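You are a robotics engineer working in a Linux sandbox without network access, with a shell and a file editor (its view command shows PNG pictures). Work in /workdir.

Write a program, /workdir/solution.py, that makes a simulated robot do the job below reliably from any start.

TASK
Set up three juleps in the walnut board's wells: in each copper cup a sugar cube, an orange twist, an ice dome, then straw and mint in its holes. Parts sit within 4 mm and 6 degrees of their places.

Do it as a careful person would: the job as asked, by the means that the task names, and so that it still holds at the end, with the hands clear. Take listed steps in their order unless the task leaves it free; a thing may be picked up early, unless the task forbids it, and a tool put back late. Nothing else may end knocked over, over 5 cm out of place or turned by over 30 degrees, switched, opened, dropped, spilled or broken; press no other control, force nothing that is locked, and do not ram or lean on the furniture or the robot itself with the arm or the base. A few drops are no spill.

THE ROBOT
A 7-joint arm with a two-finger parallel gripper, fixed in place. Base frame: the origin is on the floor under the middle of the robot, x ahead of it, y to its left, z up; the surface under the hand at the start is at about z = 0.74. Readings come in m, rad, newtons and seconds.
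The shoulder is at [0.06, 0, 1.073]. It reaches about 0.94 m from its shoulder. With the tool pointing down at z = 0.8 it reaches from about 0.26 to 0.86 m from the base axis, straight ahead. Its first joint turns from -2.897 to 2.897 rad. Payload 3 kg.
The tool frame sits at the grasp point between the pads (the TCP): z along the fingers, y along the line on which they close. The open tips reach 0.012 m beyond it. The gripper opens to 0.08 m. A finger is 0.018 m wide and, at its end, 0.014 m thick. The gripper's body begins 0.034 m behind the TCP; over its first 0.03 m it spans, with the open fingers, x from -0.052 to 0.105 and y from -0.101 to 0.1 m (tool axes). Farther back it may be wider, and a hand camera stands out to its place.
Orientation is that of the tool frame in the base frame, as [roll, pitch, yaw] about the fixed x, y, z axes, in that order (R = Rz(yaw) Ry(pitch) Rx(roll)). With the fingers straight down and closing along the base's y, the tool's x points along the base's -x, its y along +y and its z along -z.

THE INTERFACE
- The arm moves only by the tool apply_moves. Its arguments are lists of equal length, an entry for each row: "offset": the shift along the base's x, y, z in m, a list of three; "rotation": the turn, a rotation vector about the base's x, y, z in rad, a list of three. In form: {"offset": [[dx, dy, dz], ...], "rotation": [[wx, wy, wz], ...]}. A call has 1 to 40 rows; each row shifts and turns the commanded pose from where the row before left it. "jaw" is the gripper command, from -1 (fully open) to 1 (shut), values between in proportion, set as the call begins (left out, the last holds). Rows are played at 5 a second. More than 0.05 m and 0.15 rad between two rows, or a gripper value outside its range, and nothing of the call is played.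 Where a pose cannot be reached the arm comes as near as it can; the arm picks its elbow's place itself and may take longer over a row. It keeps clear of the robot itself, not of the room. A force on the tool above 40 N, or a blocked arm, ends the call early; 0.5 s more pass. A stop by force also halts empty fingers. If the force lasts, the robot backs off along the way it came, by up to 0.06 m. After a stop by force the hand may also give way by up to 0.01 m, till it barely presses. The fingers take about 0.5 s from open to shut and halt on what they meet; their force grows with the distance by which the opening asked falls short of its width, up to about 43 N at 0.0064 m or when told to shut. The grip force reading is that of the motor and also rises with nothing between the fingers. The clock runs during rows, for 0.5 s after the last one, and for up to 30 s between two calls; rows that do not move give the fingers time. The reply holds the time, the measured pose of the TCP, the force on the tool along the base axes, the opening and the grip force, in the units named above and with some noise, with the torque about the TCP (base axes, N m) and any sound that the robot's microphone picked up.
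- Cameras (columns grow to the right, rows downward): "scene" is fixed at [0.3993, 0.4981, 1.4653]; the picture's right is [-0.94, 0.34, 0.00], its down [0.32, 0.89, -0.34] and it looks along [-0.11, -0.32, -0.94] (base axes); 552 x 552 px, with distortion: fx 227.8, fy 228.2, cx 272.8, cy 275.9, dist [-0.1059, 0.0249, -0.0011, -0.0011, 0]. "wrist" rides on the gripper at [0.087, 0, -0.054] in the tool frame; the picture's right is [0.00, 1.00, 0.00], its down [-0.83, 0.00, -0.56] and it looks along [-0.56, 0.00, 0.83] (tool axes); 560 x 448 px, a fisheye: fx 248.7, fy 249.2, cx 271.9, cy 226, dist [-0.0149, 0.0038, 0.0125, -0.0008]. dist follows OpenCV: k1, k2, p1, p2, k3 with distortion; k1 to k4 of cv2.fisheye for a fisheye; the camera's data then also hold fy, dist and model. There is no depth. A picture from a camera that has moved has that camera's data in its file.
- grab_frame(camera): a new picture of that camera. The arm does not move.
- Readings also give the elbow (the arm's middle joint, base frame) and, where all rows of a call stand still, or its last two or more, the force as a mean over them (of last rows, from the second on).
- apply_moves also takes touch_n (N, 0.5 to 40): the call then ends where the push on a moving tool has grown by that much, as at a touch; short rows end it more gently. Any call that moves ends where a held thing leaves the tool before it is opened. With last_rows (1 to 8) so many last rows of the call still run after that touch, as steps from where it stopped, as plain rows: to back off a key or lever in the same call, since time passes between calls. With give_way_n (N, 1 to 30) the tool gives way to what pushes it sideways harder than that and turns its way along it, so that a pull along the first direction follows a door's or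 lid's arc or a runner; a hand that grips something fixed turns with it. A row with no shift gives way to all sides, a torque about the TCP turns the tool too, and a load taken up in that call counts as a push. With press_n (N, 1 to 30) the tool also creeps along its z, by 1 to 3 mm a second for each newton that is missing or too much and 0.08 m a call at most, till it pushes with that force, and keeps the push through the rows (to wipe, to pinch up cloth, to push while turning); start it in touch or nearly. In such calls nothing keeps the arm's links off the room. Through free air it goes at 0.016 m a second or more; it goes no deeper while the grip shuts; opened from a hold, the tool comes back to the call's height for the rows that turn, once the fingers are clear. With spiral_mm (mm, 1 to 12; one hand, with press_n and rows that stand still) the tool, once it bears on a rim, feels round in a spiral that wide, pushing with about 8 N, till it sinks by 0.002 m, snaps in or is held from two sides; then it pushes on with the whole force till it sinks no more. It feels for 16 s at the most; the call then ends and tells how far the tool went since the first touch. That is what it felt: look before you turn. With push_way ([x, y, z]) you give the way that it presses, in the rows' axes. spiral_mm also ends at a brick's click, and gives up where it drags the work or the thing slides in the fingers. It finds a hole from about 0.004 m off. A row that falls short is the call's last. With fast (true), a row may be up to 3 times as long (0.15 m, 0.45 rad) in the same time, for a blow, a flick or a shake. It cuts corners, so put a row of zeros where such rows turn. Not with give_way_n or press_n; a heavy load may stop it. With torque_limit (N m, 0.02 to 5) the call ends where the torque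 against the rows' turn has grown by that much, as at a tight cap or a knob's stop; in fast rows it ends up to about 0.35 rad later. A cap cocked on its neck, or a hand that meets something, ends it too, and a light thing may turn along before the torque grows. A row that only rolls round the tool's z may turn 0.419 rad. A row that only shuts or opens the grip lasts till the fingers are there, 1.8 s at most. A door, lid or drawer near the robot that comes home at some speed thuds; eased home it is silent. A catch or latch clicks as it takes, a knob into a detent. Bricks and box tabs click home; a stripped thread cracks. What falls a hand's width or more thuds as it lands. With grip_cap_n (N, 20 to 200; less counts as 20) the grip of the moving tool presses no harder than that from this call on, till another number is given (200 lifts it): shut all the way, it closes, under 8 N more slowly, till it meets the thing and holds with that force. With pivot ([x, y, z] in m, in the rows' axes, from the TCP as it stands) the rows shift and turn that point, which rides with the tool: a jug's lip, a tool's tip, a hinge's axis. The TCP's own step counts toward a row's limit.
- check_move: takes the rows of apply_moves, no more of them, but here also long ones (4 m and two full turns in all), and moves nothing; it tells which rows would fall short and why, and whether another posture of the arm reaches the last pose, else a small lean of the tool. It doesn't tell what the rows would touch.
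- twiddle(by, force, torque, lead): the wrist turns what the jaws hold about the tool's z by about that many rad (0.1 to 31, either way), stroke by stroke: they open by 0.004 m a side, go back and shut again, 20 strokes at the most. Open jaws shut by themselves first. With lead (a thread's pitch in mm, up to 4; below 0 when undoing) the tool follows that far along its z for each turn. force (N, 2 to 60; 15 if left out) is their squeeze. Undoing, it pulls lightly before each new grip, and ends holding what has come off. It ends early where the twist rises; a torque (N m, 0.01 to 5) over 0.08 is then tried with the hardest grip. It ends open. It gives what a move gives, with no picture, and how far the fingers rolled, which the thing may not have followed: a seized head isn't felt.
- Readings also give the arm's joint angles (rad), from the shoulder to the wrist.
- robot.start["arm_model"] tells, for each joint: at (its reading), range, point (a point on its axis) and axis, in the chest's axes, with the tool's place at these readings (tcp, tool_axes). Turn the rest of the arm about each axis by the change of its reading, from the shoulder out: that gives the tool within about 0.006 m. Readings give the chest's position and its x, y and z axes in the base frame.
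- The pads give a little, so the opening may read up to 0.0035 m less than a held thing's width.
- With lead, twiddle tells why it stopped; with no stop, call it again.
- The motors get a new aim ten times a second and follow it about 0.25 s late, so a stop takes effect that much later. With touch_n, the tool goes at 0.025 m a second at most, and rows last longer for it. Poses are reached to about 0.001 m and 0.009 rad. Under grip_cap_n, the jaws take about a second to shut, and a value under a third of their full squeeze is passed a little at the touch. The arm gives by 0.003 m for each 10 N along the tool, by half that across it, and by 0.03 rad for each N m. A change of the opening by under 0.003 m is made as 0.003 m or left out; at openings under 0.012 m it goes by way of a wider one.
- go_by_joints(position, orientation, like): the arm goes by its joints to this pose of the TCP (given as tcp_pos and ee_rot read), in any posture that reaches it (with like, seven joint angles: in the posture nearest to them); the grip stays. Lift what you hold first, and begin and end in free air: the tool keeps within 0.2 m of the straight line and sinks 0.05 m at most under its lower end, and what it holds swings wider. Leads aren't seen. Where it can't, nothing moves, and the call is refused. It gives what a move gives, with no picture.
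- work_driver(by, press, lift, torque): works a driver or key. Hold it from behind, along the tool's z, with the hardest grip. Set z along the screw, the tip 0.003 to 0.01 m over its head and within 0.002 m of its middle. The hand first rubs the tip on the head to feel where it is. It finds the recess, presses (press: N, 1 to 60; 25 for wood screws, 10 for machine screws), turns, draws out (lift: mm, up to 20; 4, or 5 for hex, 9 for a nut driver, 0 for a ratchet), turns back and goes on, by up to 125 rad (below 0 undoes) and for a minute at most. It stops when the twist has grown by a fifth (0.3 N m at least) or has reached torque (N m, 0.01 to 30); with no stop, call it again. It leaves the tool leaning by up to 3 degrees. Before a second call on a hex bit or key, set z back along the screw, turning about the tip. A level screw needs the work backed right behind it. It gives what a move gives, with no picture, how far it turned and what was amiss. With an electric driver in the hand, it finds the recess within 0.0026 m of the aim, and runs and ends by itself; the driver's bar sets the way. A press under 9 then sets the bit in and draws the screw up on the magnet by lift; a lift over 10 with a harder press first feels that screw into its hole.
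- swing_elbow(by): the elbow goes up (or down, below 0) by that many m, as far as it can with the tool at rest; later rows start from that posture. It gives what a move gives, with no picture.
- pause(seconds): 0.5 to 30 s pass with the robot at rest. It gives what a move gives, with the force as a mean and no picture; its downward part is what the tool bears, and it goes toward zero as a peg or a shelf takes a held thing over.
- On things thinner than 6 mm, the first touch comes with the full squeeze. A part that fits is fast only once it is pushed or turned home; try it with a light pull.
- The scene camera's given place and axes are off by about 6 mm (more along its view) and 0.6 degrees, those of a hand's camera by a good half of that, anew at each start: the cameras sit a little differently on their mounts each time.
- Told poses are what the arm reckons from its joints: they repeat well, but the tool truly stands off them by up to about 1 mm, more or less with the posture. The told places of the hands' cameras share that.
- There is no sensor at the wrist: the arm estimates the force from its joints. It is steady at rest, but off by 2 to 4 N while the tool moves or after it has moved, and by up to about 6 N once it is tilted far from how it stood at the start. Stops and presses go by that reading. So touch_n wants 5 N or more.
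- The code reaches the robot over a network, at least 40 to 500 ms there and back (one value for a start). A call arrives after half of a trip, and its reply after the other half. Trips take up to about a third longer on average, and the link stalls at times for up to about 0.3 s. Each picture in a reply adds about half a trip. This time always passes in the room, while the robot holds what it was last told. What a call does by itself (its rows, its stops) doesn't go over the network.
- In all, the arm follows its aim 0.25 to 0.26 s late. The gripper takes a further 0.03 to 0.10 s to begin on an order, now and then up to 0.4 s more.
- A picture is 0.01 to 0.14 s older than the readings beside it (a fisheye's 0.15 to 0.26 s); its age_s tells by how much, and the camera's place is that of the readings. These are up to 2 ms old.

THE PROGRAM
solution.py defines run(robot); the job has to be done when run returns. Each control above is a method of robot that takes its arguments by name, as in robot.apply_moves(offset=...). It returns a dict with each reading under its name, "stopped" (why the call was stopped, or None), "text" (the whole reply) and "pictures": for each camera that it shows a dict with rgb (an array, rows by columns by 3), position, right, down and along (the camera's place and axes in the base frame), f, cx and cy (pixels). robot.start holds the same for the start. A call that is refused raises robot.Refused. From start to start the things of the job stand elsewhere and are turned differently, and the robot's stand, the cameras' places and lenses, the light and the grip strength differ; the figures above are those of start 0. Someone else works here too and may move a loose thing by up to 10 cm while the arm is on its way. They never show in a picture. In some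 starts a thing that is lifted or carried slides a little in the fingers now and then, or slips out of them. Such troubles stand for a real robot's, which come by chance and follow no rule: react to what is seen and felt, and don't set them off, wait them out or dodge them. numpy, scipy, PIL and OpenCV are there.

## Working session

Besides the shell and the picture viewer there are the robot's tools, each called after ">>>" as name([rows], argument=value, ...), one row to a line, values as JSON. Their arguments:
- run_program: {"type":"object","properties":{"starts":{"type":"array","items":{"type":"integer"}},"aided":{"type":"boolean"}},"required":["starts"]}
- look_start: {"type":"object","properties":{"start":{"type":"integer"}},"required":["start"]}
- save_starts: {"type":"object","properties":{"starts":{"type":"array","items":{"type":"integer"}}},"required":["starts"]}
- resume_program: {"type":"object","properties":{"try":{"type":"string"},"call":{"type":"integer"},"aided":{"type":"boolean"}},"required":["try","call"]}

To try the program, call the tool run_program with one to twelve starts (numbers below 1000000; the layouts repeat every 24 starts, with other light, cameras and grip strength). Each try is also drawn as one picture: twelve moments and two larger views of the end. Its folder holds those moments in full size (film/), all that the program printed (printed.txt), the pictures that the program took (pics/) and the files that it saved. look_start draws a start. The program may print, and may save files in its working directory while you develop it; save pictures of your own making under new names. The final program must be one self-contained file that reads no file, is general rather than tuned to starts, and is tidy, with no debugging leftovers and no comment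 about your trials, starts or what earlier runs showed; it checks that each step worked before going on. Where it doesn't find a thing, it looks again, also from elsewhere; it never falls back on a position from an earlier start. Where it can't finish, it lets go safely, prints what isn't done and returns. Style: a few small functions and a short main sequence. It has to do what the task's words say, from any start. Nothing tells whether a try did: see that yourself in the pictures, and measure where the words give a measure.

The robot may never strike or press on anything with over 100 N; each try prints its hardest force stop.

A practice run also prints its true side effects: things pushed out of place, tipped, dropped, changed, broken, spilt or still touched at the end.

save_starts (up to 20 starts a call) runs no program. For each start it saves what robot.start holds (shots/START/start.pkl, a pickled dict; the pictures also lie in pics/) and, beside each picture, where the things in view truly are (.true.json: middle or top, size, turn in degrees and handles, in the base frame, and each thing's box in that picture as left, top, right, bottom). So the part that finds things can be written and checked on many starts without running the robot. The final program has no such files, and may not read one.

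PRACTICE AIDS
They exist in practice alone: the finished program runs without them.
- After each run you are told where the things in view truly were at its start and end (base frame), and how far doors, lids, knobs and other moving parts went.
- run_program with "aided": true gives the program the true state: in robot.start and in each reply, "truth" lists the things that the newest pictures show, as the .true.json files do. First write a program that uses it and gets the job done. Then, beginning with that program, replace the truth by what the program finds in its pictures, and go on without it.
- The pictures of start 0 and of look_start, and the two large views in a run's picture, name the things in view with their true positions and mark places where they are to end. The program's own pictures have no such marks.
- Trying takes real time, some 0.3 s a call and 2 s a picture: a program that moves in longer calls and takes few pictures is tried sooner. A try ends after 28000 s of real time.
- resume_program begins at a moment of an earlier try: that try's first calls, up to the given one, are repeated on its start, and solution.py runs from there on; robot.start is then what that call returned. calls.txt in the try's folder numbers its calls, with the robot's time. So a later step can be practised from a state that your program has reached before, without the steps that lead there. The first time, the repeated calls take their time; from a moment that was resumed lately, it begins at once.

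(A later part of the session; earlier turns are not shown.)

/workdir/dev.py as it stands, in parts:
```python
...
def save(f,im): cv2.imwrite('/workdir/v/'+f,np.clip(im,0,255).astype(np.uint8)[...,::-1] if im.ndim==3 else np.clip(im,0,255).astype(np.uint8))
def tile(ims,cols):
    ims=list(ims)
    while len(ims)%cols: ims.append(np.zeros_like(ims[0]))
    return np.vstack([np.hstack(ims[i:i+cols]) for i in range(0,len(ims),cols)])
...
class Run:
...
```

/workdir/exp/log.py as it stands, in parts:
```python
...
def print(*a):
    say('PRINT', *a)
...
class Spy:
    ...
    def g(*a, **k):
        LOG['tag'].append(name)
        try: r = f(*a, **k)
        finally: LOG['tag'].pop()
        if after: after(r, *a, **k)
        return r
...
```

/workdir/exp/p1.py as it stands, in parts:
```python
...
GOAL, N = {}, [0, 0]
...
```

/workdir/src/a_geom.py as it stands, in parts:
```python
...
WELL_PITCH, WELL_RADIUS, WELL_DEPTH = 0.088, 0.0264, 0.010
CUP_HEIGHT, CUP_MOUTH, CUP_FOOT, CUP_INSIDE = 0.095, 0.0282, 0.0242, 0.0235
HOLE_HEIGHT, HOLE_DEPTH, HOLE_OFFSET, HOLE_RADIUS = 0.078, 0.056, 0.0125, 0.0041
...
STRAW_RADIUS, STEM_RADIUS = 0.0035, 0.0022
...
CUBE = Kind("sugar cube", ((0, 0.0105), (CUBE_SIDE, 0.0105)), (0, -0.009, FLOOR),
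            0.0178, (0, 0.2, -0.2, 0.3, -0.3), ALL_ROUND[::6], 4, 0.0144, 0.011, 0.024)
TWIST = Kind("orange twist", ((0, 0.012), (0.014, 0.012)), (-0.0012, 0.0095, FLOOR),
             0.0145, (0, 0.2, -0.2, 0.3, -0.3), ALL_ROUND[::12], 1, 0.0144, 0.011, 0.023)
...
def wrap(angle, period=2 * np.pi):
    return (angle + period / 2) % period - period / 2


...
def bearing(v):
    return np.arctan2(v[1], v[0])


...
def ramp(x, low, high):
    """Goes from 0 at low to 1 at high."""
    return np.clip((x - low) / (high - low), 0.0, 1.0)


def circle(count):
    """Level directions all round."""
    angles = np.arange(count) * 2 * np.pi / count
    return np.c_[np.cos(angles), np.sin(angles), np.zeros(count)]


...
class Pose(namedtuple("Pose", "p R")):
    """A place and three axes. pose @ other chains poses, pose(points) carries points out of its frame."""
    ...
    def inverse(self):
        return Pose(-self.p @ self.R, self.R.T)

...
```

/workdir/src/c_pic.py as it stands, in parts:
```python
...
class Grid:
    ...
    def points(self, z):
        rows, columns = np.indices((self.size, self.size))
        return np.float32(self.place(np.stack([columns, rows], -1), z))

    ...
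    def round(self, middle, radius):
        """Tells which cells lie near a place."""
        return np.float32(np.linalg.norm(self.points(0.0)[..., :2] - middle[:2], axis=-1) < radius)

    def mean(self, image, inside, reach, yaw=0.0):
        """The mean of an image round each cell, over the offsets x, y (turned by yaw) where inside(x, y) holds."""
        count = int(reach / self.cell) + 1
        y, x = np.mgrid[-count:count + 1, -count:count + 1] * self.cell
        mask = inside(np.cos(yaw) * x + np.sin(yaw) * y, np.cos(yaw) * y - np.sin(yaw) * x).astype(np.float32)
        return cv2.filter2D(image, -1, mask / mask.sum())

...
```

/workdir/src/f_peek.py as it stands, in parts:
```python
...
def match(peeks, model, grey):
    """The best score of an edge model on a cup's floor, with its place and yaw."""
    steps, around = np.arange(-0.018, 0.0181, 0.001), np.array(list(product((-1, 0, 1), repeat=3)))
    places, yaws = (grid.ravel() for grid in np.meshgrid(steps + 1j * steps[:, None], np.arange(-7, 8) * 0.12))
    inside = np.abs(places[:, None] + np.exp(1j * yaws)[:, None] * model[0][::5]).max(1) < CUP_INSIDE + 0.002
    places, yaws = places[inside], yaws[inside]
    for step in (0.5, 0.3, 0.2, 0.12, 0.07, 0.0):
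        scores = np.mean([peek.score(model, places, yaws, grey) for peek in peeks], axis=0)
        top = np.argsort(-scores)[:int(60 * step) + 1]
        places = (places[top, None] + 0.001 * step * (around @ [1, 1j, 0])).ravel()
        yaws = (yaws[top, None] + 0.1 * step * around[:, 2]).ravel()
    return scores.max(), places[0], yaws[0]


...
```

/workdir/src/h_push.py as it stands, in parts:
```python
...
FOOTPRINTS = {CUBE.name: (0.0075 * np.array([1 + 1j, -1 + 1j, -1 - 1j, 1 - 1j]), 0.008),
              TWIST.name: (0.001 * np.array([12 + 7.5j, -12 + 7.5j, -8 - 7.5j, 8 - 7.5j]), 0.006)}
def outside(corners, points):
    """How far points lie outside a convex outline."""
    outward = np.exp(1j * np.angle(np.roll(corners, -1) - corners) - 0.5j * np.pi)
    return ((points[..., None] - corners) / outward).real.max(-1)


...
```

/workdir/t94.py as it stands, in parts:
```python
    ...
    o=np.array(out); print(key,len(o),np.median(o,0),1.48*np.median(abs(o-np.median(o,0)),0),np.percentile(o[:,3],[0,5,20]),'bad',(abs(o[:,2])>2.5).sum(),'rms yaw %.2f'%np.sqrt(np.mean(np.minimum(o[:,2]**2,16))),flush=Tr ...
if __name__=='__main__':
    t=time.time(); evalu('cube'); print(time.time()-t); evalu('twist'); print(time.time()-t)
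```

```bash
cd /workdir && cat > t99.py <<'EOF'
from dev import *
def sim(corners,z,a,s,e,c,mu,rad):
    n=int(abs(e-s)/0.0002)+1; ed=np.roll(corners,-1)-corners
    for t in s+(e-s)*np.arange(n+1)/n:
        p=(t-z)*np.exp(-1j*a)
        u=np.clip(((p-corners)/ed).real,0,1); q=corners+u*ed; k=np.abs(p-q).argmin(); d=abs(p-q[k])
        if d<rad:
            nrm=(q[k]-p)/d; v=(e-s)/abs(e-s)*np.exp(-1j*a); arm=q[k]
            rate=(arm.conjugate()*v).imag/(c*c+abs(arm)**2); f=v-1j*rate*arm
            f=nrm*np.exp(1j*np.clip(np.angle(f/nrm),-np.arctan(mu),np.arctan(mu))); w=(arm.conjugate()*f).imag/c/c
            k2=(rad-d)/max(((f+1j*w*arm)/nrm).real,0.2); z+=k2*f*np.exp(1j*a); a+=k2*w
        cs=z+np.exp(1j*a)*corners; m=np.abs(cs).argmax()
        if abs(cs[m])>CUP_INSIDE: z-=(abs(cs[m])-CUP_INSIDE)*cs[m]/abs(cs[m])
    return z,a
def pokes(name):
    r=Run(name); E=[e for e in r.L['events'] if e[0] in('see','poke')]; out=[]
    for a,b,c in zip(E,E[1:],E[2:]):
        if (a[0],b[0],c[0])==('see','poke','see') and a[2]==1:
            fl=Pose(*a[3]); F=lambda p:complex(*fl.inverse()(p)[:2]); P=lambda e:{n:(F(p[0]),bearing((fl.R.T@p[1])[:,0])) for n,p,q in e[4]}
            f=r.F[a[1]-1]; held=Pose(*f['held'])
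            ok=abs(b[4][0][2]-b[2][2])<0.003
            out.append(dict(before=P(a),after=P(c),s=F(b[4][0] if ok else b[4][1]),e=F(b[4][1]),ok=ok,ps=F(b[2]),pe=F(b[3]),held=held,roll=[t['tilt'] for t in a[5]+c[5] if 'twist' in t['name']],fl=fl,call=f['call'],r=r))
    return out
if __name__=='__main__':
  ims=[]
  for s in sys.argv[1:]:
    P=pokes(s); print(s,P[0]['held'].p*1e3,P[0]['held'].R[:,2])
    for p in P:
        im=np.full((200,200,3),255,np.uint8); X=lambda z:(int(100+z.real*4000),int(100-z.imag*4000)); cv2.circle(im,(100,100),94,(0,0,0),1)
        for key,col in(('before',(0,0,255)),('after',(255,0,0))):
            for n,(z,a) in p[key].items(): cv2.polylines(im,[np.array([X(c) for c in z+np.exp(1j*a)*FOOTPRINTS[n][0]])],True,col,1)
        cv2.circle(im,X(p['s']),9,(0,160,0) if p['ok'] else (255,0,255),1)
        if p['ok']: cv2.circle(im,X(p['e']),9,(0,160,0),2)
        cv2.putText(im,'%s %d %s'%(s[-3:],p['call'],p['roll']),(0,10),0,0.4,(0,0,0)); ims.append(im)
  save('a.png',tile(ims,9))
EOF
python3 t99.py 049_start104 049_start110 049_start100
```

```text
049_start104 [97.86 -0.33 55.  ] [-0.89  0.01 -0.46]
049_start110 [62.   -0.55 95.17] [-0.56  0.01 -0.83]
049_start100 [96.9   0.33 54.59] [-0.89 -0.   -0.46]
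```

View /workdir/v/a.png

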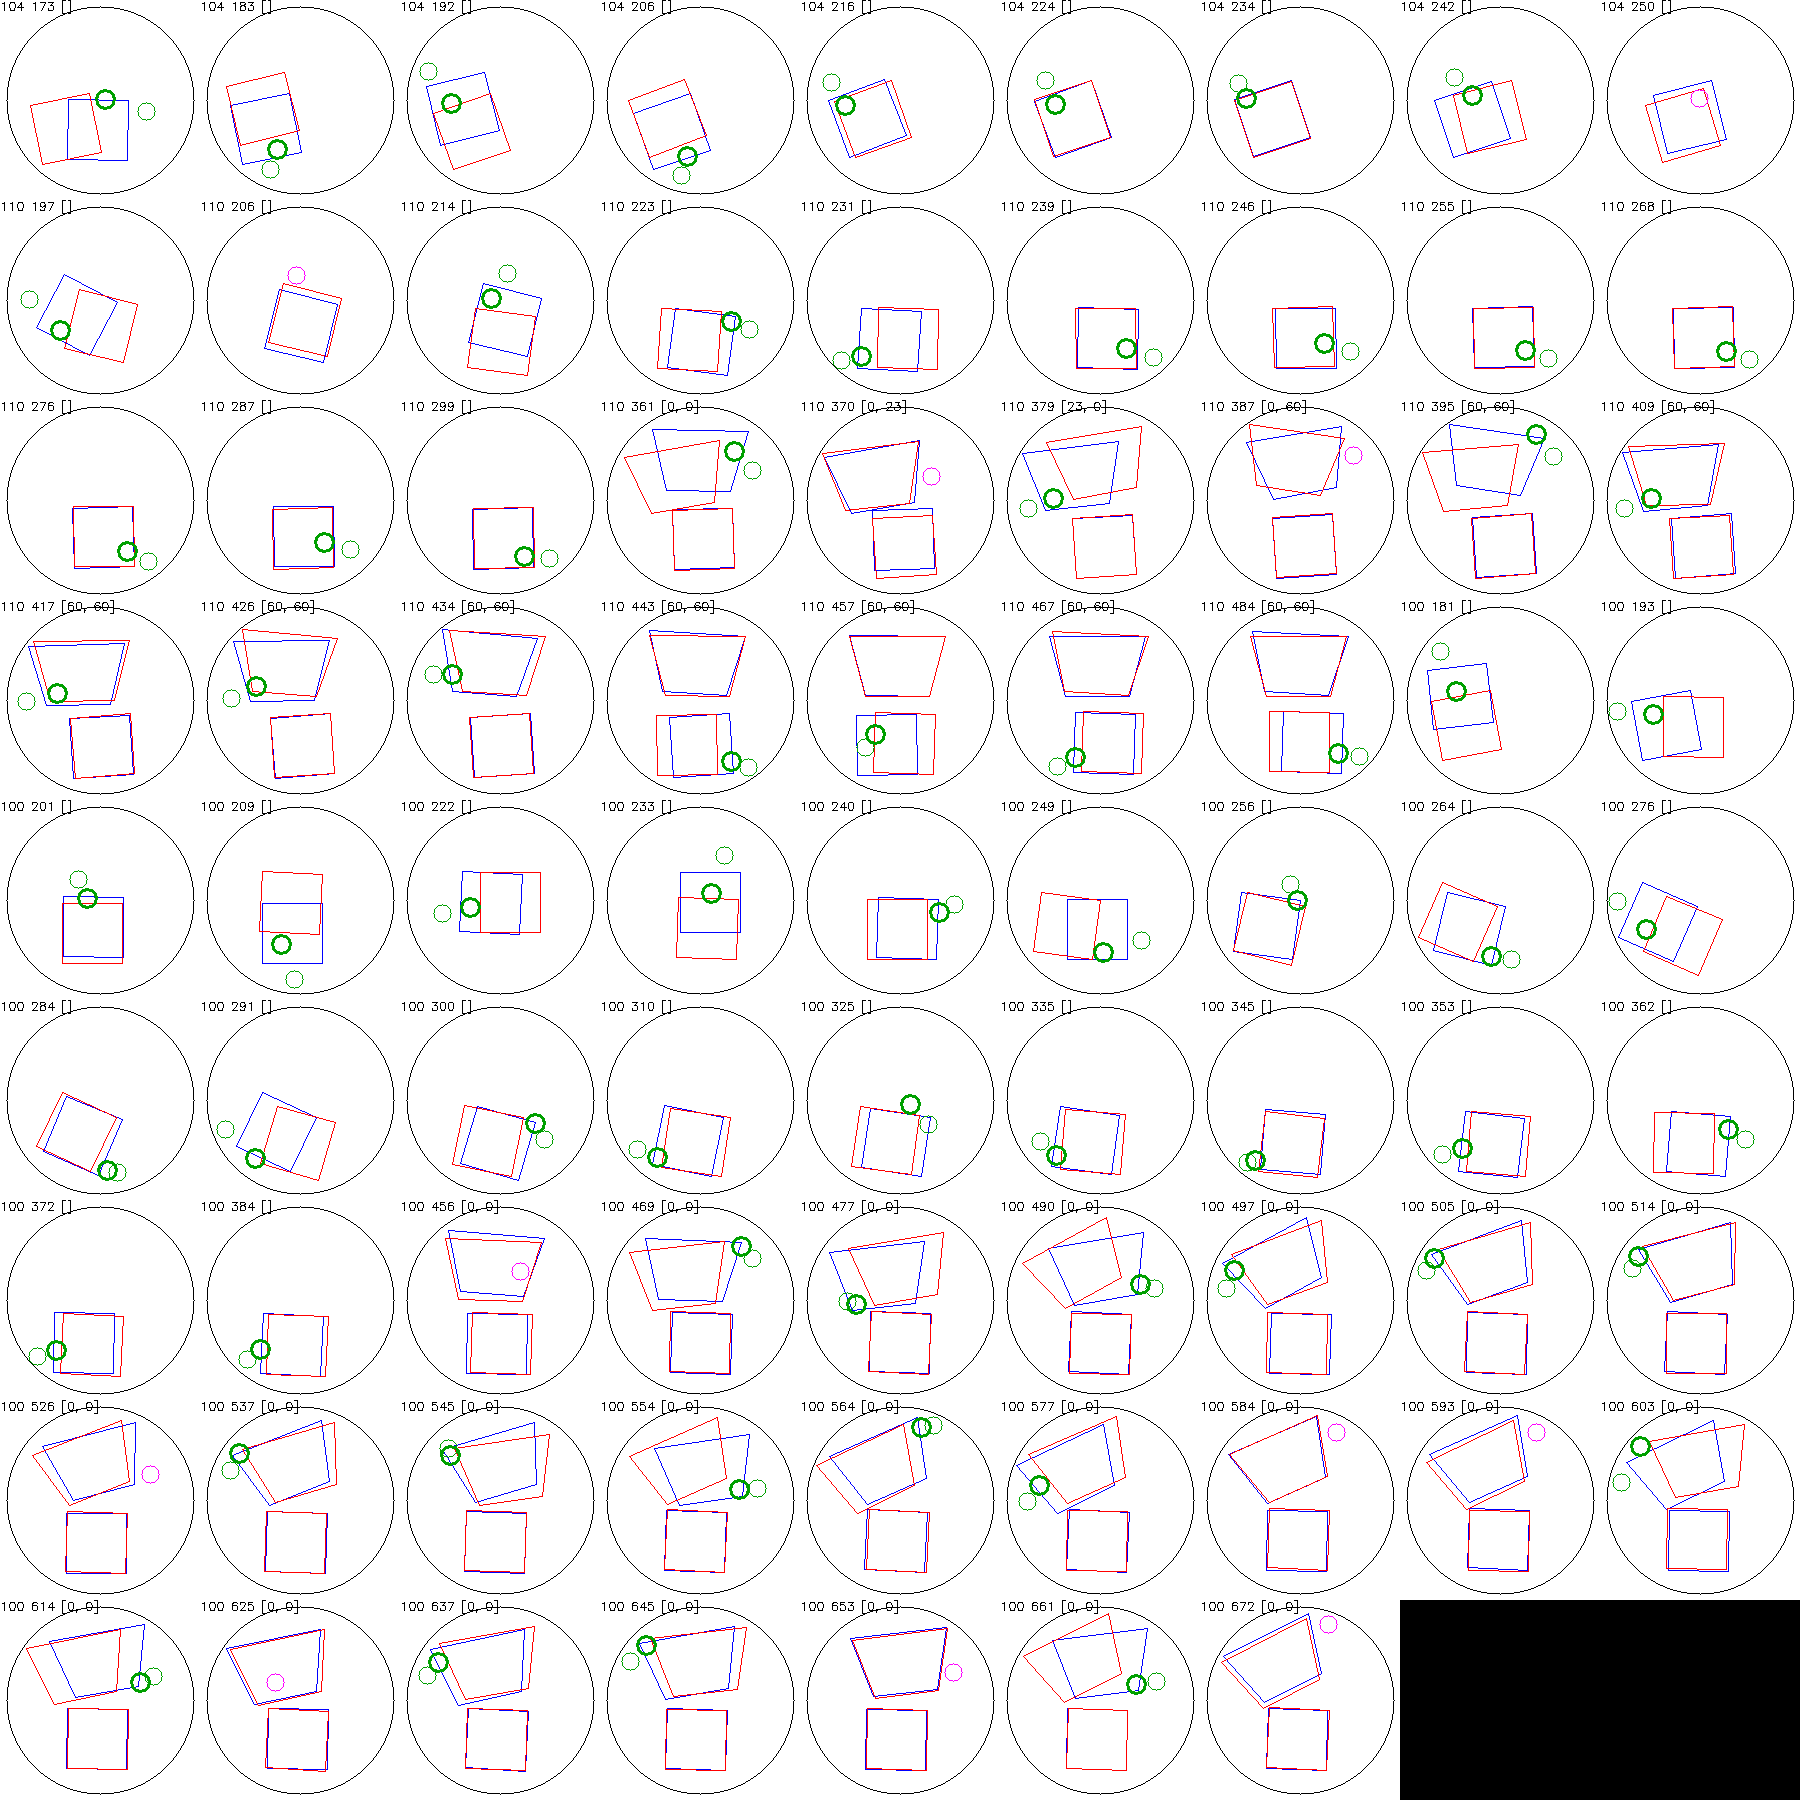

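```bash
cd /workdir && cat > t100.py <<'EOF'
from t99 import *
RECT={CUBE.name:0.0075*np.array([1+1j,-1+1j,-1-1j,1-1j]),TWIST.name:0.001*np.array([12+8j,-12+8j,-12-8j,12-8j])}
def groups(names):
  G=[]
  for s in names:
    cur=None
    for p in pokes(s):
        if not p['ok'] or abs(p['s']-p['ps'])>0.002 or any(p['roll']): continue
        if not cur or np.abs(cur[-1]['held'].p-p['held'].p).max()>0.002: cur=[]; G.append((s,cur))
        p['n']=min(p['before'],key=lambda n:outside(p['before'][n][0]+np.exp(1j*p['before'][n][1])*RECT[n],np.array([p['e']]))[0]); cur.append(p)
  return G
def res(p,b,c,mu,rad):
    z,a=sim(RECT[p['n']],*p['before'][p['n']],p['s']+b,p['e']+b,c,mu,rad); z1,a1=p['after'][p['n']]
    return [(z-z1).real*1e3,(z-z1).imag*1e3,np.degrees(wrap(a-a1,np.pi/2))/2.5]
if __name__=='__main__':
 for s,P in groups(sys.argv[1:]):
    if len(P)<4: continue
    best=min((least_squares(lambda x:np.ravel([res(p,(x[0]+1j*x[1])*1e-3,x[2]*1e-3,x[3],x[4]*1e-3) for p in P]).tolist()+[(x[3]-0.6)/0.5,(x[4]-2.2)/1,(x[2]-11)/8],[bx,by,11,0.6,2.2],loss='soft_l1',diff_step=None,x_scale=[1,1,3,.2,.5]) for bx,by in((0,0),(-2,0),(1,1),(0,-2))),key=lambda r:r.cost)
    f=P[0]['r'].F; R=[g['R'] for g in f if 'measure_load' in g['tag'] and g['call']<P[0]['call']][-1]; ex=P[0]['fl'].R.T@R[:,1]; ey=complex(*ex[:2]); b=complex(*best.x[:2])/ey
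    print(s,P[0]['call'],len(P),P[0]['n'],best.x,'along tool y %.1f, across %.1f'%(b.real,b.imag),'rms',np.sqrt((best.fun[:-3].reshape(-1,3)**2).mean(0)))
EOF
python3 t100.py 049_start104 049_start110 049_start100
```

```text
049_start104 173 8 sugar cube [-2.29  1.51 16.33  0.19  1.05] along tool y 2.7, across -0.2 rms [1.47 0.98 0.93]
049_start110 214 10 sugar cube [ 3.06 -0.81 13.56  0.6   0.93] along tool y -3.2, across -0.0 rms [0.99 0.78 0.84]
049_start100 181 21 sugar cube [-0.52  1.06 13.31  0.06  2.29] along tool y 1.1, across 0.5 rms [0.42 0.42 0.76]
049_start100 469 14 orange twist [-0.65 -1.51 11.39  0.61  2.08] along tool y -1.5, across 0.7 rms [2.23 1.33 3.55]
```

```bash
cd /workdir && cat > t101.py <<'EOF'
from t100 import *
for s,b in (('049_start100',-0.0005+0.001j),('049_start110',0)):
  for p in pokes(s):
    if TWIST.name not in p['before'] or TWIST.name not in p['after']: continue
    z,a=p['before'][TWIST.name]; z1,a1=p['after'][TWIST.name]; L=lambda t,z=z,a=a:(t-z)*np.exp(-1j*a)*1e3
    f=lambda c:'(%5.1f %5.1f)'%(c.real,c.imag)
    print(p['call'],p['ok'],p['roll'],'at',f(z*1e3),'%4.0f'%np.degrees(a),'start',f(L(p['ps']+b)),'end',f(L(p['e']+b)),'moved',f(L(z1)),'%5.1f'%np.degrees(a1-a),'end in new',f(L(p['e']+b,z1,a1)))
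EOF
python3 t101.py; grep "see orange" runs/049_start100/log.txt | cut -c1-110 | awk 'NR%3==0'
```

```text
456 False [0, 0] at ( -1.4   8.9)   -4 start ( 13.7   2.4) end (  6.1  -0.4) moved ( -0.4  -1.5)   1.8 end in new (  6.5   1.0)
469 True [0, 0] at ( -2.0   7.4)   -2 start ( 14.4   4.7) end ( 11.6   7.4) moved ( -2.8  -1.8)   9.1 end in new ( 15.7   6.8)
477 True [0, 0] at ( -4.9   5.7)    7 start (-12.8  -5.2) end ( -7.1  -5.1) moved (  5.3   1.1)   3.2 end in new (-12.7  -5.5)
490 True [0, 0] at (  0.2   7.4)   10 start ( 11.8  -5.7) end (  8.8  -4.1) moved ( -5.3   1.9)  18.9 end in new ( 11.4 -10.2)
497 True [0, 0] at ( -5.3   8.4)   29 start (-14.3   2.6) end (-10.1   5.6) moved (  2.0  -0.7)  -8.0 end in new (-12.9   4.6)
505 True [0, 0] at ( -3.2   8.7)   21 start (-15.0   4.8) end (-11.8   7.3) moved (  1.5  -0.4)  -4.1 end in new (-13.8   6.7)
514 True [0, 0] at ( -1.7   8.9)   17 start (-15.1   4.8) end (-12.6   6.9) moved (  0.8  -0.0)  -1.9 end in new (-13.7   6.5)
526 False [0, 0] at ( -0.9   9.1)   15 start ( 12.2  -4.6) end ( 12.1  -4.8) moved ( -2.0  -0.0)   7.2 end in new ( 13.5  -6.5)
537 True [0, 0] at ( -2.9   8.5)   22 start (-15.0   4.8) end (-10.3   8.4) moved (  2.2  -0.6)  -5.0 end in new (-13.2   7.9)
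545 True [0, 0] at ( -0.6   8.8)   17 start (-15.1   4.8) end (-10.9   6.7) moved (  1.6  -2.2)  -8.1 end in new (-13.7   7.0)
554 True [0, 0] at (  1.6   7.2)    9 start ( 12.1  -4.6) end (  7.1  -4.6) moved ( -5.0   2.5)  15.0 end in new (  9.8 -10.0)
564 True [0, 0] at ( -3.7   8.9)   24 start ( 14.9   4.8) end ( 12.0   5.8) moved ( -3.5  -0.6)   1.9 end in new ( 15.8   6.0)
577 True [0, 0] at ( -6.7   6.9)   25 start (-13.5  -0.4) end ( -9.1   1.7) moved (  3.5   0.9)  -2.0 end in new (-12.6   0.4)
584 False [0, 0] at ( -3.9   9.3)   23 start ( 14.5   3.1) end ( 14.9   2.9) moved (  0.4   0.0)   0.6 end in new ( 14.5   2.7)
593 False [0, 0] at ( -3.5   9.4)   24 start ( 14.5   3.1) end ( 14.4   2.7) moved ( -1.4  -1.1)   1.4 end in new ( 15.9   3.4)
603 True [0, 0] at ( -4.3   7.8)   25 start (-14.9   4.8) end ( -7.1  10.7) moved (  5.1  -0.7) -15.5 end in new (-14.8   7.8)
614 True [0, 0] at (  0.6   9.4)   10 start ( 12.1  -4.6) end (  8.2  -5.5) moved ( -5.9  -0.5)   1.7 end in new ( 13.9  -5.4)
625 False [0, 0] at ( -5.1   7.9)   12 start (-13.8  -0.5) end ( -1.9  -2.3) moved (  1.1  -0.4)   0.1 end in new ( -3.0  -1.9)
637 True [0, 0] at ( -4.0   7.7)   12 start (-14.6   2.5) end (-11.1   5.0) moved (  2.2   0.7)  -1.7 end in new (-13.5   3.9)
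645 True [0, 0] at ( -2.0   8.9)   10 start (-15.2   4.8) end (-10.8   7.8) moved (  2.5  -0.0)  -3.7 end in new (-13.7   6.9)
653 False [0, 0] at (  0.5   9.3)    6 start ( 12.6  -2.4) end ( 12.1  -2.8) moved (  0.3  -0.4)   0.7 end in new ( 11.7  -2.5)
661 True [0, 0] at (  0.9   8.9)    7 start ( 12.0  -4.6) end (  7.3  -5.1) moved ( -5.9   1.4)  19.6 end in new ( 10.2 -10.5)
672 False [0, 0] at ( -5.1   9.6)   27 start ( 14.6   3.7) end ( 15.0   3.9) moved ( -1.1  -1.1)   0.7 end in new ( 16.2   4.7)
361 True [0, 0] at ( -0.1   9.8)   -1 start ( 13.5  -1.5) end (  8.6   2.4) moved ( -5.4  -4.6)  11.1 end in new ( 15.1   4.2)
370 False [0, 23] at ( -5.6   5.3)   10 start ( 13.5  -1.5) end ( 13.5  -1.6) moved ( -0.8   0.5)  -3.0 end in new ( 14.3  -1.4)
379 True [23, 0] at ( -6.5   5.7)    7 start (-12.4  -6.3) end ( -5.6  -4.8) moved (  6.7   2.5)   3.2 end in new (-12.7  -6.6)
387 False [0, 60] at ( -0.1   9.0)   10 start ( 13.8  -1.0) end ( 13.6  -0.3) moved ( -1.5   1.1) -18.3 end in new ( 14.7   3.4)
395 True [60, 60] at ( -1.8   9.8)   -8 start ( 14.9   3.7) end (  9.8   8.0) moved ( -4.2  -5.1)  13.3 end in new ( 16.7   9.5)
409 True [60, 60] at ( -6.7   5.4)    5 start (-12.4  -6.3) end ( -6.0  -4.5) moved (  1.2   0.8)  -3.4 end in new ( -6.8  -5.7)
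417 True [60, 60] at ( -5.6   6.3)    2 start (-12.4  -6.3) end ( -5.2  -4.5) moved (  1.1   1.0)  -1.2 end in new ( -6.2  -5.6)
426 True [60, 60] at ( -4.5   7.3)    0 start (-12.1  -6.8) end ( -6.4  -3.8) moved (  1.3   1.7)  -5.6 end in new ( -7.2  -6.2)
434 True [60, 60] at ( -3.2   9.0)   -5 start (-13.0  -3.4) end ( -8.4  -3.3) moved (  2.2   0.3)   1.9 end in new (-10.7  -3.3)
443 True [60, 60] at ( -0.9   9.1)   -3 start ( 14.5 -24.9) end ( 10.2 -23.9) moved (  0.4  -0.7)   2.6 end in new (  8.8 -23.6)
457 True [60, 60] at ( -0.6   8.4)   -1 start (-13.7 -23.5) end ( -5.4 -17.2) moved ( -0.0  -0.1)   0.3 end in new ( -5.4 -17.1)
467 True [60, 60] at ( -0.6   8.3)   -0 start ( -9.6 -24.8) end ( -5.4 -22.7) moved (  0.3   0.7)  -2.9 end in new ( -4.5 -23.6)
484 True [60, 60] at ( -0.3   9.1)   -3 start ( 16.0 -22.8) end ( 11.1 -21.7) moved ( -0.1  -0.7)   3.1 end in new ( 10.0 -21.6)
 477  836.5    see orange twist q 1.14 true-est [-2.  -0.4  0. ] yaw 1 tilt 0 err [-3.2 -2.4] -3.0 lens [  8.8
 505  890.6    see orange twist q 1.21 true-est [-2.2 -0.2  0. ] yaw 2 tilt 0 err [-1.1  0.2] 11.0 lens [  9.3
 537  948.3    see orange twist q 1.20 true-est [-1.8 -0.1  0. ] yaw 2 tilt 0 err [-0.7 -0. ] 12.2 lens [  8.5
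 564 1000.8    see orange twist q 1.23 true-est [-1.7  0.5  0. ] yaw 2 tilt 0 err [-2.  -0.2] 23.6 lens [  9.7
 593 1054.0    see orange twist q 1.21 true-est [-1.9  0.   0. ] yaw 1 tilt 0 err [-1.8  0.3] 24.1 lens [  9.5
 625 1111.3    see orange twist q 1.22 true-est [-0.8 -0.2  0. ] yaw 1 tilt 0 err [-3.4 -1.2] 11.7 lens [  9.2
 653 1164.5    see orange twist q 1.21 true-est [-2.2 -0.   0. ] yaw 2 tilt 0 err [2.2 0.2] 6.4 lens [  9.5   
 682 1218.2    see orange twist q 1.21 true-est [-1.3  0.6  0. ] yaw 1 tilt 0 err [-3.9 -0.9] 27.5 lens [  9. 
```

```bash
cd /workdir && cat > t102.py <<'EOF'
from t100 import *
def sim2(corners,z,a,s,e,c,mu,rad,wall,others=()):
    n=int(abs(e-s)/0.0002)+1; ed=np.roll(corners,-1)-corners
    def shove(z,a,arm,f,nrm,depth):
        w=(arm.conjugate()*f).imag/c/c; k=depth/max(((f+1j*w*arm)/nrm).real,0.2); return z+k*f*np.exp(1j*a),a+k*w
    for t in s+(e-s)*np.arange(n+1)/n:
      for _ in range(2):
        p=(t-z)*np.exp(-1j*a)
        u=np.clip(((p-corners)/ed).real,0,1); q=corners+u*ed; k=np.abs(p-q).argmin(); d=abs(p-q[k])
        if d<rad:
            nrm=(q[k]-p)/d; v=(e-s)/abs(e-s)*np.exp(-1j*a); arm=q[k]
            rate=(arm.conjugate()*v).imag/(c*c+abs(arm)**2); f=v-1j*rate*arm
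            f=nrm*np.exp(1j*np.clip(np.angle(f/nrm),-np.arctan(mu),np.arctan(mu))); z,a=shove(z,a,arm,f,nrm,rad-d)
        cs=z+np.exp(1j*a)*corners; m=np.abs(cs).argmax()
        if abs(cs[m])>wall: nrm=-cs[m]/abs(cs[m])*np.exp(-1j*a); z,a=shove(z,a,corners[m],nrm,nrm,abs(cs[m])-wall)
    return z,a
if __name__=='__main__':
  P=[p for s,g in groups(['049_start100']) for p in g if p['n']==TWIST.name]
  def f(x):
    cs=0.001*np.array([x[4]+7.5j,-x[4]+7.5j,-x[5]-7.5j,x[5]-7.5j]); b=(x[0]+1j*x[1])*1e-3; out=[]
    for p in P:
        z,a=sim2(cs,*p['before'][p['n']],p['ps']+b,p['e']+b,x[2]*1e-3,abs(x[3]),0.0022,x[6]*1e-3); z1,a1=p['after'][p['n']]
        out+=[(z-z1).real*1e3,(z-z1).imag*1e3,np.degrees(a-a1)/2.5]
    return np.r_[out,(x[4]-12)/1,(x[0]+.5)/2,(x[1]-1)/2]
  for x0 in([-1,0,9,.2,12.3,10,22],[-1.5,1,12,.5,12,9,21.5],[-1,-1,7,.1,12.5,11,22.5]):
    r=least_squares(f,x0,loss='soft_l1',x_scale=[1,1,3,.2,.5,.5,.5],diff_step=0.01,max_nfev=25); print(r.x,r.cost,np.sqrt((r.fun[:-3].reshape(-1,3)**2).mean(0)))
  print(np.c_[[p['call'] for p in P],r.fun[:-3].reshape(-1,3)])
EOF
python3 t102.py
```

```text
[-0.97  0.4  32.17  0.49 12.61  9.72 22.02] 30.087020152235606 [0.67 1.19 3.54]
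[-0.75  0.86 36.75 -5.21 11.97 10.09 21.51] 31.641294491641837 [0.89 1.3  3.48]
[-0.75  0.85 38.09  4.42 12.04 10.03 21.57] 31.612900754183503 [0.89 1.3  3.47]
[[469.     1.8    2.75  -0.03]
 [490.     1.53  -0.3   -7.46]
 [497.     0.72   0.49   1.14]
 [505.    -0.04   0.56   0.66]
 [514.    -0.05   0.31   0.2 ]
 [537.     0.21   0.31  -0.66]
 [554.    -0.36  -2.43  -6.39]
 [564.     1.32   0.67  -0.12]
 [577.     0.44   0.03   0.53]
 [603.    -0.9    0.08   0.32]
 [614.     1.31  -0.14  -1.15]
 [637.    -0.18   0.67   0.3 ]
 [645.     0.05   0.03   0.03]
 [661.     0.62  -2.9   -8.28]]
```

```bash
cd /workdir && cat > src/h_push.py <<'EOF'


# ------------------------------------------------------------------ planning nudges

# A footprint holds a part's corners, counter-clockwise, and how far from its middle its weight rests.
FOOTPRINTS = {CUBE.name: (0.0075 * np.array([1 + 1j, -1 + 1j, -1 - 1j, 1 - 1j]), 0.0125),
              TWIST.name: (0.001 * np.array([12.5 + 7.5j, -12.5 + 7.5j, -9.5 - 7.5j, 9.5 - 7.5j]), 0.011)}


def outside(corners, points):
    """How far points lie outside convex outlines."""
    outward = -1j * np.exp(1j * np.angle(np.roll(corners, -1, -1) - corners))
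    return ((points[..., None] - corners) / outward).real.max(-1)


def picked(values, by):
    """Along the last axis, the value for which by is least."""
    return np.take_along_axis(values, by.argmin(-1)[..., None], -1)[..., 0]


def nearest(corners, points):
    """The places on outlines that are nearest to points."""
    sides = np.roll(corners, -1, -1) - corners
    spots = corners + sides * np.clip(((points[..., None] - corners) / sides).real, 0, 1)
    return picked(spots, np.abs(spots - points[..., None]))


class Nudger:
    """Plans pushes with a stalk's tip in a cup, and learns from them how far the tip is from where it should be.
    A state is an array of places and one of yaws, with a column for each part."""

    def __init__(self, kinds, goals, dice):
        self.shapes, self.spreads = (np.array([FOOTPRINTS[kind.name][k] for kind in kinds]) for k in (0, 1))
        self.periods, self.goals, self.dice = np.array([2 * np.pi / kind.turns for kind in kinds]), goals, dice
        self.offsets = self.scatter(0.0014, 400)

    def scatter(self, size, count):
        return size * (self.dice.normal(size=count) + 1j * self.dice.normal(size=count))

    def corners(self, places, yaws):
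        return places[..., None] + np.exp(1j * yaws)[..., None] * self.shapes

    def misses(self, state, goals):
        """How far each part is from a goal, in shares of the 4 mm and 6 degrees that are allowed."""
        return np.hypot(np.abs(state[0] - goals[0]) / 0.004, wrap(state[1] - goals[1], self.periods) / np.radians(6))

    def badness(self, state):
        corners = self.corners(*state)
        rims = np.concatenate([corners, (corners + np.roll(corners, 1, -1)) / 2], -1)
        overlap = -outside(corners[..., ::-1, None, :], rims).min((-2, -1)) if len(self.shapes) > 1 else 0.0
        return np.hypot(self.misses(state, self.goals), 0.5).sum(-1) + np.maximum(overlap, 0.0) / 0.0008

    def blocked(self, state, spots):
        """How likely a tip that comes down at these spots is to land on something."""
        gap = outside(self.corners(*state), spots[..., None]).min(-1) - STEM_RADIUS
        return np.maximum(ramp(gap, 0.0008, -0.0004), 0.5 * ramp(np.abs(spots) + STEM_RADIUS - CUP_INSIDE, 0.0, 0.002))

    def pushed(self, state, starts, ends):
        """The states after these strokes, and how far each of them jams a part against the wall."""
        places, yaws = (np.tile(values, (len(starts), 1)) for values in state)
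        for tip in np.linspace(starts, ends, 24)[..., None]:
            corners = self.corners(places, yaws)
            touch, outermost = nearest(corners, tip), picked(corners, -np.abs(corners))
            for spot, way, depth in ((touch - places, touch - tip, STEM_RADIUS - np.abs(touch - tip)),
                                     (outermost - places, -outermost, np.abs(outermost) - CUP_INSIDE)):
                way = way / (np.abs(way) + 1e-9)
                lever = (spot.conjugate() * way).imag / self.spreads
                share = np.maximum(depth, 0.0) / (1 + lever ** 2)
                places, yaws = places + share * way, yaws + share * lever / self.spreads
        return (places, yaws), np.maximum(STEM_RADIUS - np.abs(touch - tip) - 0.0008, 0.0).max(-1)

    def outcomes(self, state, starts, ends):
        after, jam = self.pushed(state, starts, ends)
        return self.badness(after) + jam / 0.001 + 15 * np.abs(ends - starts)

    def strokes(self, state, count):
        """Strokes that begin in a free spot and end against a part."""
        starts = CUP_INSIDE * np.sqrt(self.dice.random(20 * count)) * np.exp(2j * np.pi * self.dice.random(20 * count))
        ends = starts + self.dice.uniform(0.002, 0.013, 20 * count) * np.exp(2j * np.pi * self.dice.random(20 * count))
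        useful = (self.blocked(state, starts) < 0.1) & (outside(self.corners(*state), ends[:, None]).min(1) < STEM_RADIUS)
        return starts[useful][:count], ends[useful][:count]

    def plan(self, state):
        """The start and end of the stroke that does most good, with the next one in mind."""
        starts, ends = self.strokes(state, 2500)
        costs = self.outcomes(state, starts, ends) + 3 * self.blocked(state, starts[:, None] + self.scatter(
            self.offsets.std() / 1.4, 40)).mean(1)
        kept = np.r_[np.argsort(costs)[:110], :40]
        starts, ends = (spots[kept] - self.offsets.mean() for spots in (starts, ends))
        costs = (self.outcomes(state, *((spots[:, None] + self.offsets[:16]).ravel() for spots in (starts, ends)))
                 .reshape(-1, 16).mean(1) + 3 * self.blocked(state, starts[:, None] + self.offsets).mean(1))
        stuck = costs.min() > self.badness(state) - 0.03 * self.misses(state, self.goals).max() ** 2
        if stuck:
            kept = np.r_[np.argsort(costs)[:4], len(costs) - 12:len(costs)]
            for k, *after in zip(kept, *self.pushed(state, *(spots[kept] + self.offsets.mean() for spots in (starts, ends)))[0]):
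                costs[k] -= max(self.badness(after) - self.outcomes(after, *self.strokes(after, 400)).min(), 0.0)
        return starts[costs.argmin()], ends[costs.argmin()]

    def learn(self, before, start, end, after):
        """Takes in what a stroke did; end is None where the tip landed on something."""
        landed = self.blocked(before, start + self.offsets)
        if end is None:
            weights = landed + 0.05
        else:
            misses = self.misses(self.pushed(before, start + self.offsets, end + self.offsets)[0], after)
            weights = (1.1 - landed) / (1 + (misses ** 2).sum(1) / 0.35 ** 2) ** 2
        self.offsets = self.dice.choice(self.offsets, 400, p=weights / weights.sum()) + self.scatter(0.0004, 400)
EOF
sed -i 's/CUP_INSIDE = 0.095, 0.0282, 0.0242, 0.0235/CUP_INSIDE = 0.095, 0.0282, 0.0242, 0.0224/' src/a_geom.py; sed -i 's/< CUP_INSIDE + 0.002$/< CUP_INSIDE + 0.003/' src/f_peek.py
cat > t103.py <<'EOF'
from t102 import *
rng=np.random.default_rng(int(sys.argv[1])); nz=lambda s:s*(rng.normal()+1j*rng.normal())
for kinds in ([CUBE],[CUBE,TWIST]):
    out=[];t0=time.time();np_=0;bl=0
    for k in range(16):
        goals=(np.array([-0.009j,0.0095j])[:len(kinds)],np.zeros(len(kinds))); N=Nudger(kinds,goals,np.random.default_rng(k))
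        while True:
            if len(kinds)==1: z,a=np.array([nz(0.009)]),rng.uniform(-.8,.8,1)
            else: z,a=goals[0]+[nz(0.001),nz(0.002)],rng.uniform(-1,1,2)*[0.05,0.3]
            cs=N.corners(z,a)
            if np.abs(cs).max()<CUP_INSIDE and (len(kinds)==1 or outside(cs[0],cs[1]).min()>0 and outside(cs[1],cs[0]).min()>0) and N.misses((z,a),goals).max()>1: break
        b=nz(0.0015); c=rng.uniform(0.009,0.014); mu=rng.uniform(0,0.6); last=None; wall=rng.uniform(0.022,0.023); z0=z.copy()
        for n in range(25):
            seen=(z+[nz(0.0003) for _ in z],a+rng.normal(size=len(a))*0.015)
            if last: N.learn(*last,seen)
            if max(np.abs(seen[0]-goals[0]).max()/0.004,np.abs(wrap(seen[1],N.periods)).max()/np.radians(6))<0.55: break
            s,e=N.plan(seen); np_+=1; s1=s+nz(0.0002); e1=e+nz(0.0005); bb=b+nz(0.0003)
            if min(abs(nearest(cc,np.array(s1+bb))-s1-bb) if outside(cc,np.array(s1+bb))>0 else 0 for cc in N.corners(z,a))<STEM_RADIUS-0.0003 or abs(s1+bb)>wall: last=(seen,s1,None); bl+=1; continue
            for i in range(len(z)): z[i],a[i]=sim2(N.shapes[i],z[i],a[i],s1+bb,e1+bb,c,mu,STEM_RADIUS,wall)
            last=(seen,s1,e1)
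        out.append('%d'%n+('' if n<24 else '(%s %s)'%(np.round(z*1e3),np.round(np.degrees(a)))))
    print(len(kinds),' '.join(out),'blocked',bl,'%.2fs'%((time.time()-t0)/np_),flush=True)
EOF
python3 t103.py 0 > o0 & python3 t103.py 1 > o1; wait; cat o0 o1
```

```text
1 24([3.-11.j] [20.]) 17 7 4 3 19 4 3 4 3 4 12 3 1 7 6 blocked 0 0.08s
2 2 2 4 2 1 4 5 3 2 1 2 5 1 1 2 5 blocked 1 0.12s
1 4 3 2 3 2 19 11 2 3 3 6 22 5 4 3 9 blocked 4 0.07s
2 1 4 6 1 1 2 2 1 4 1 2 3 4 8 3 4 blocked 0 0.12s
```

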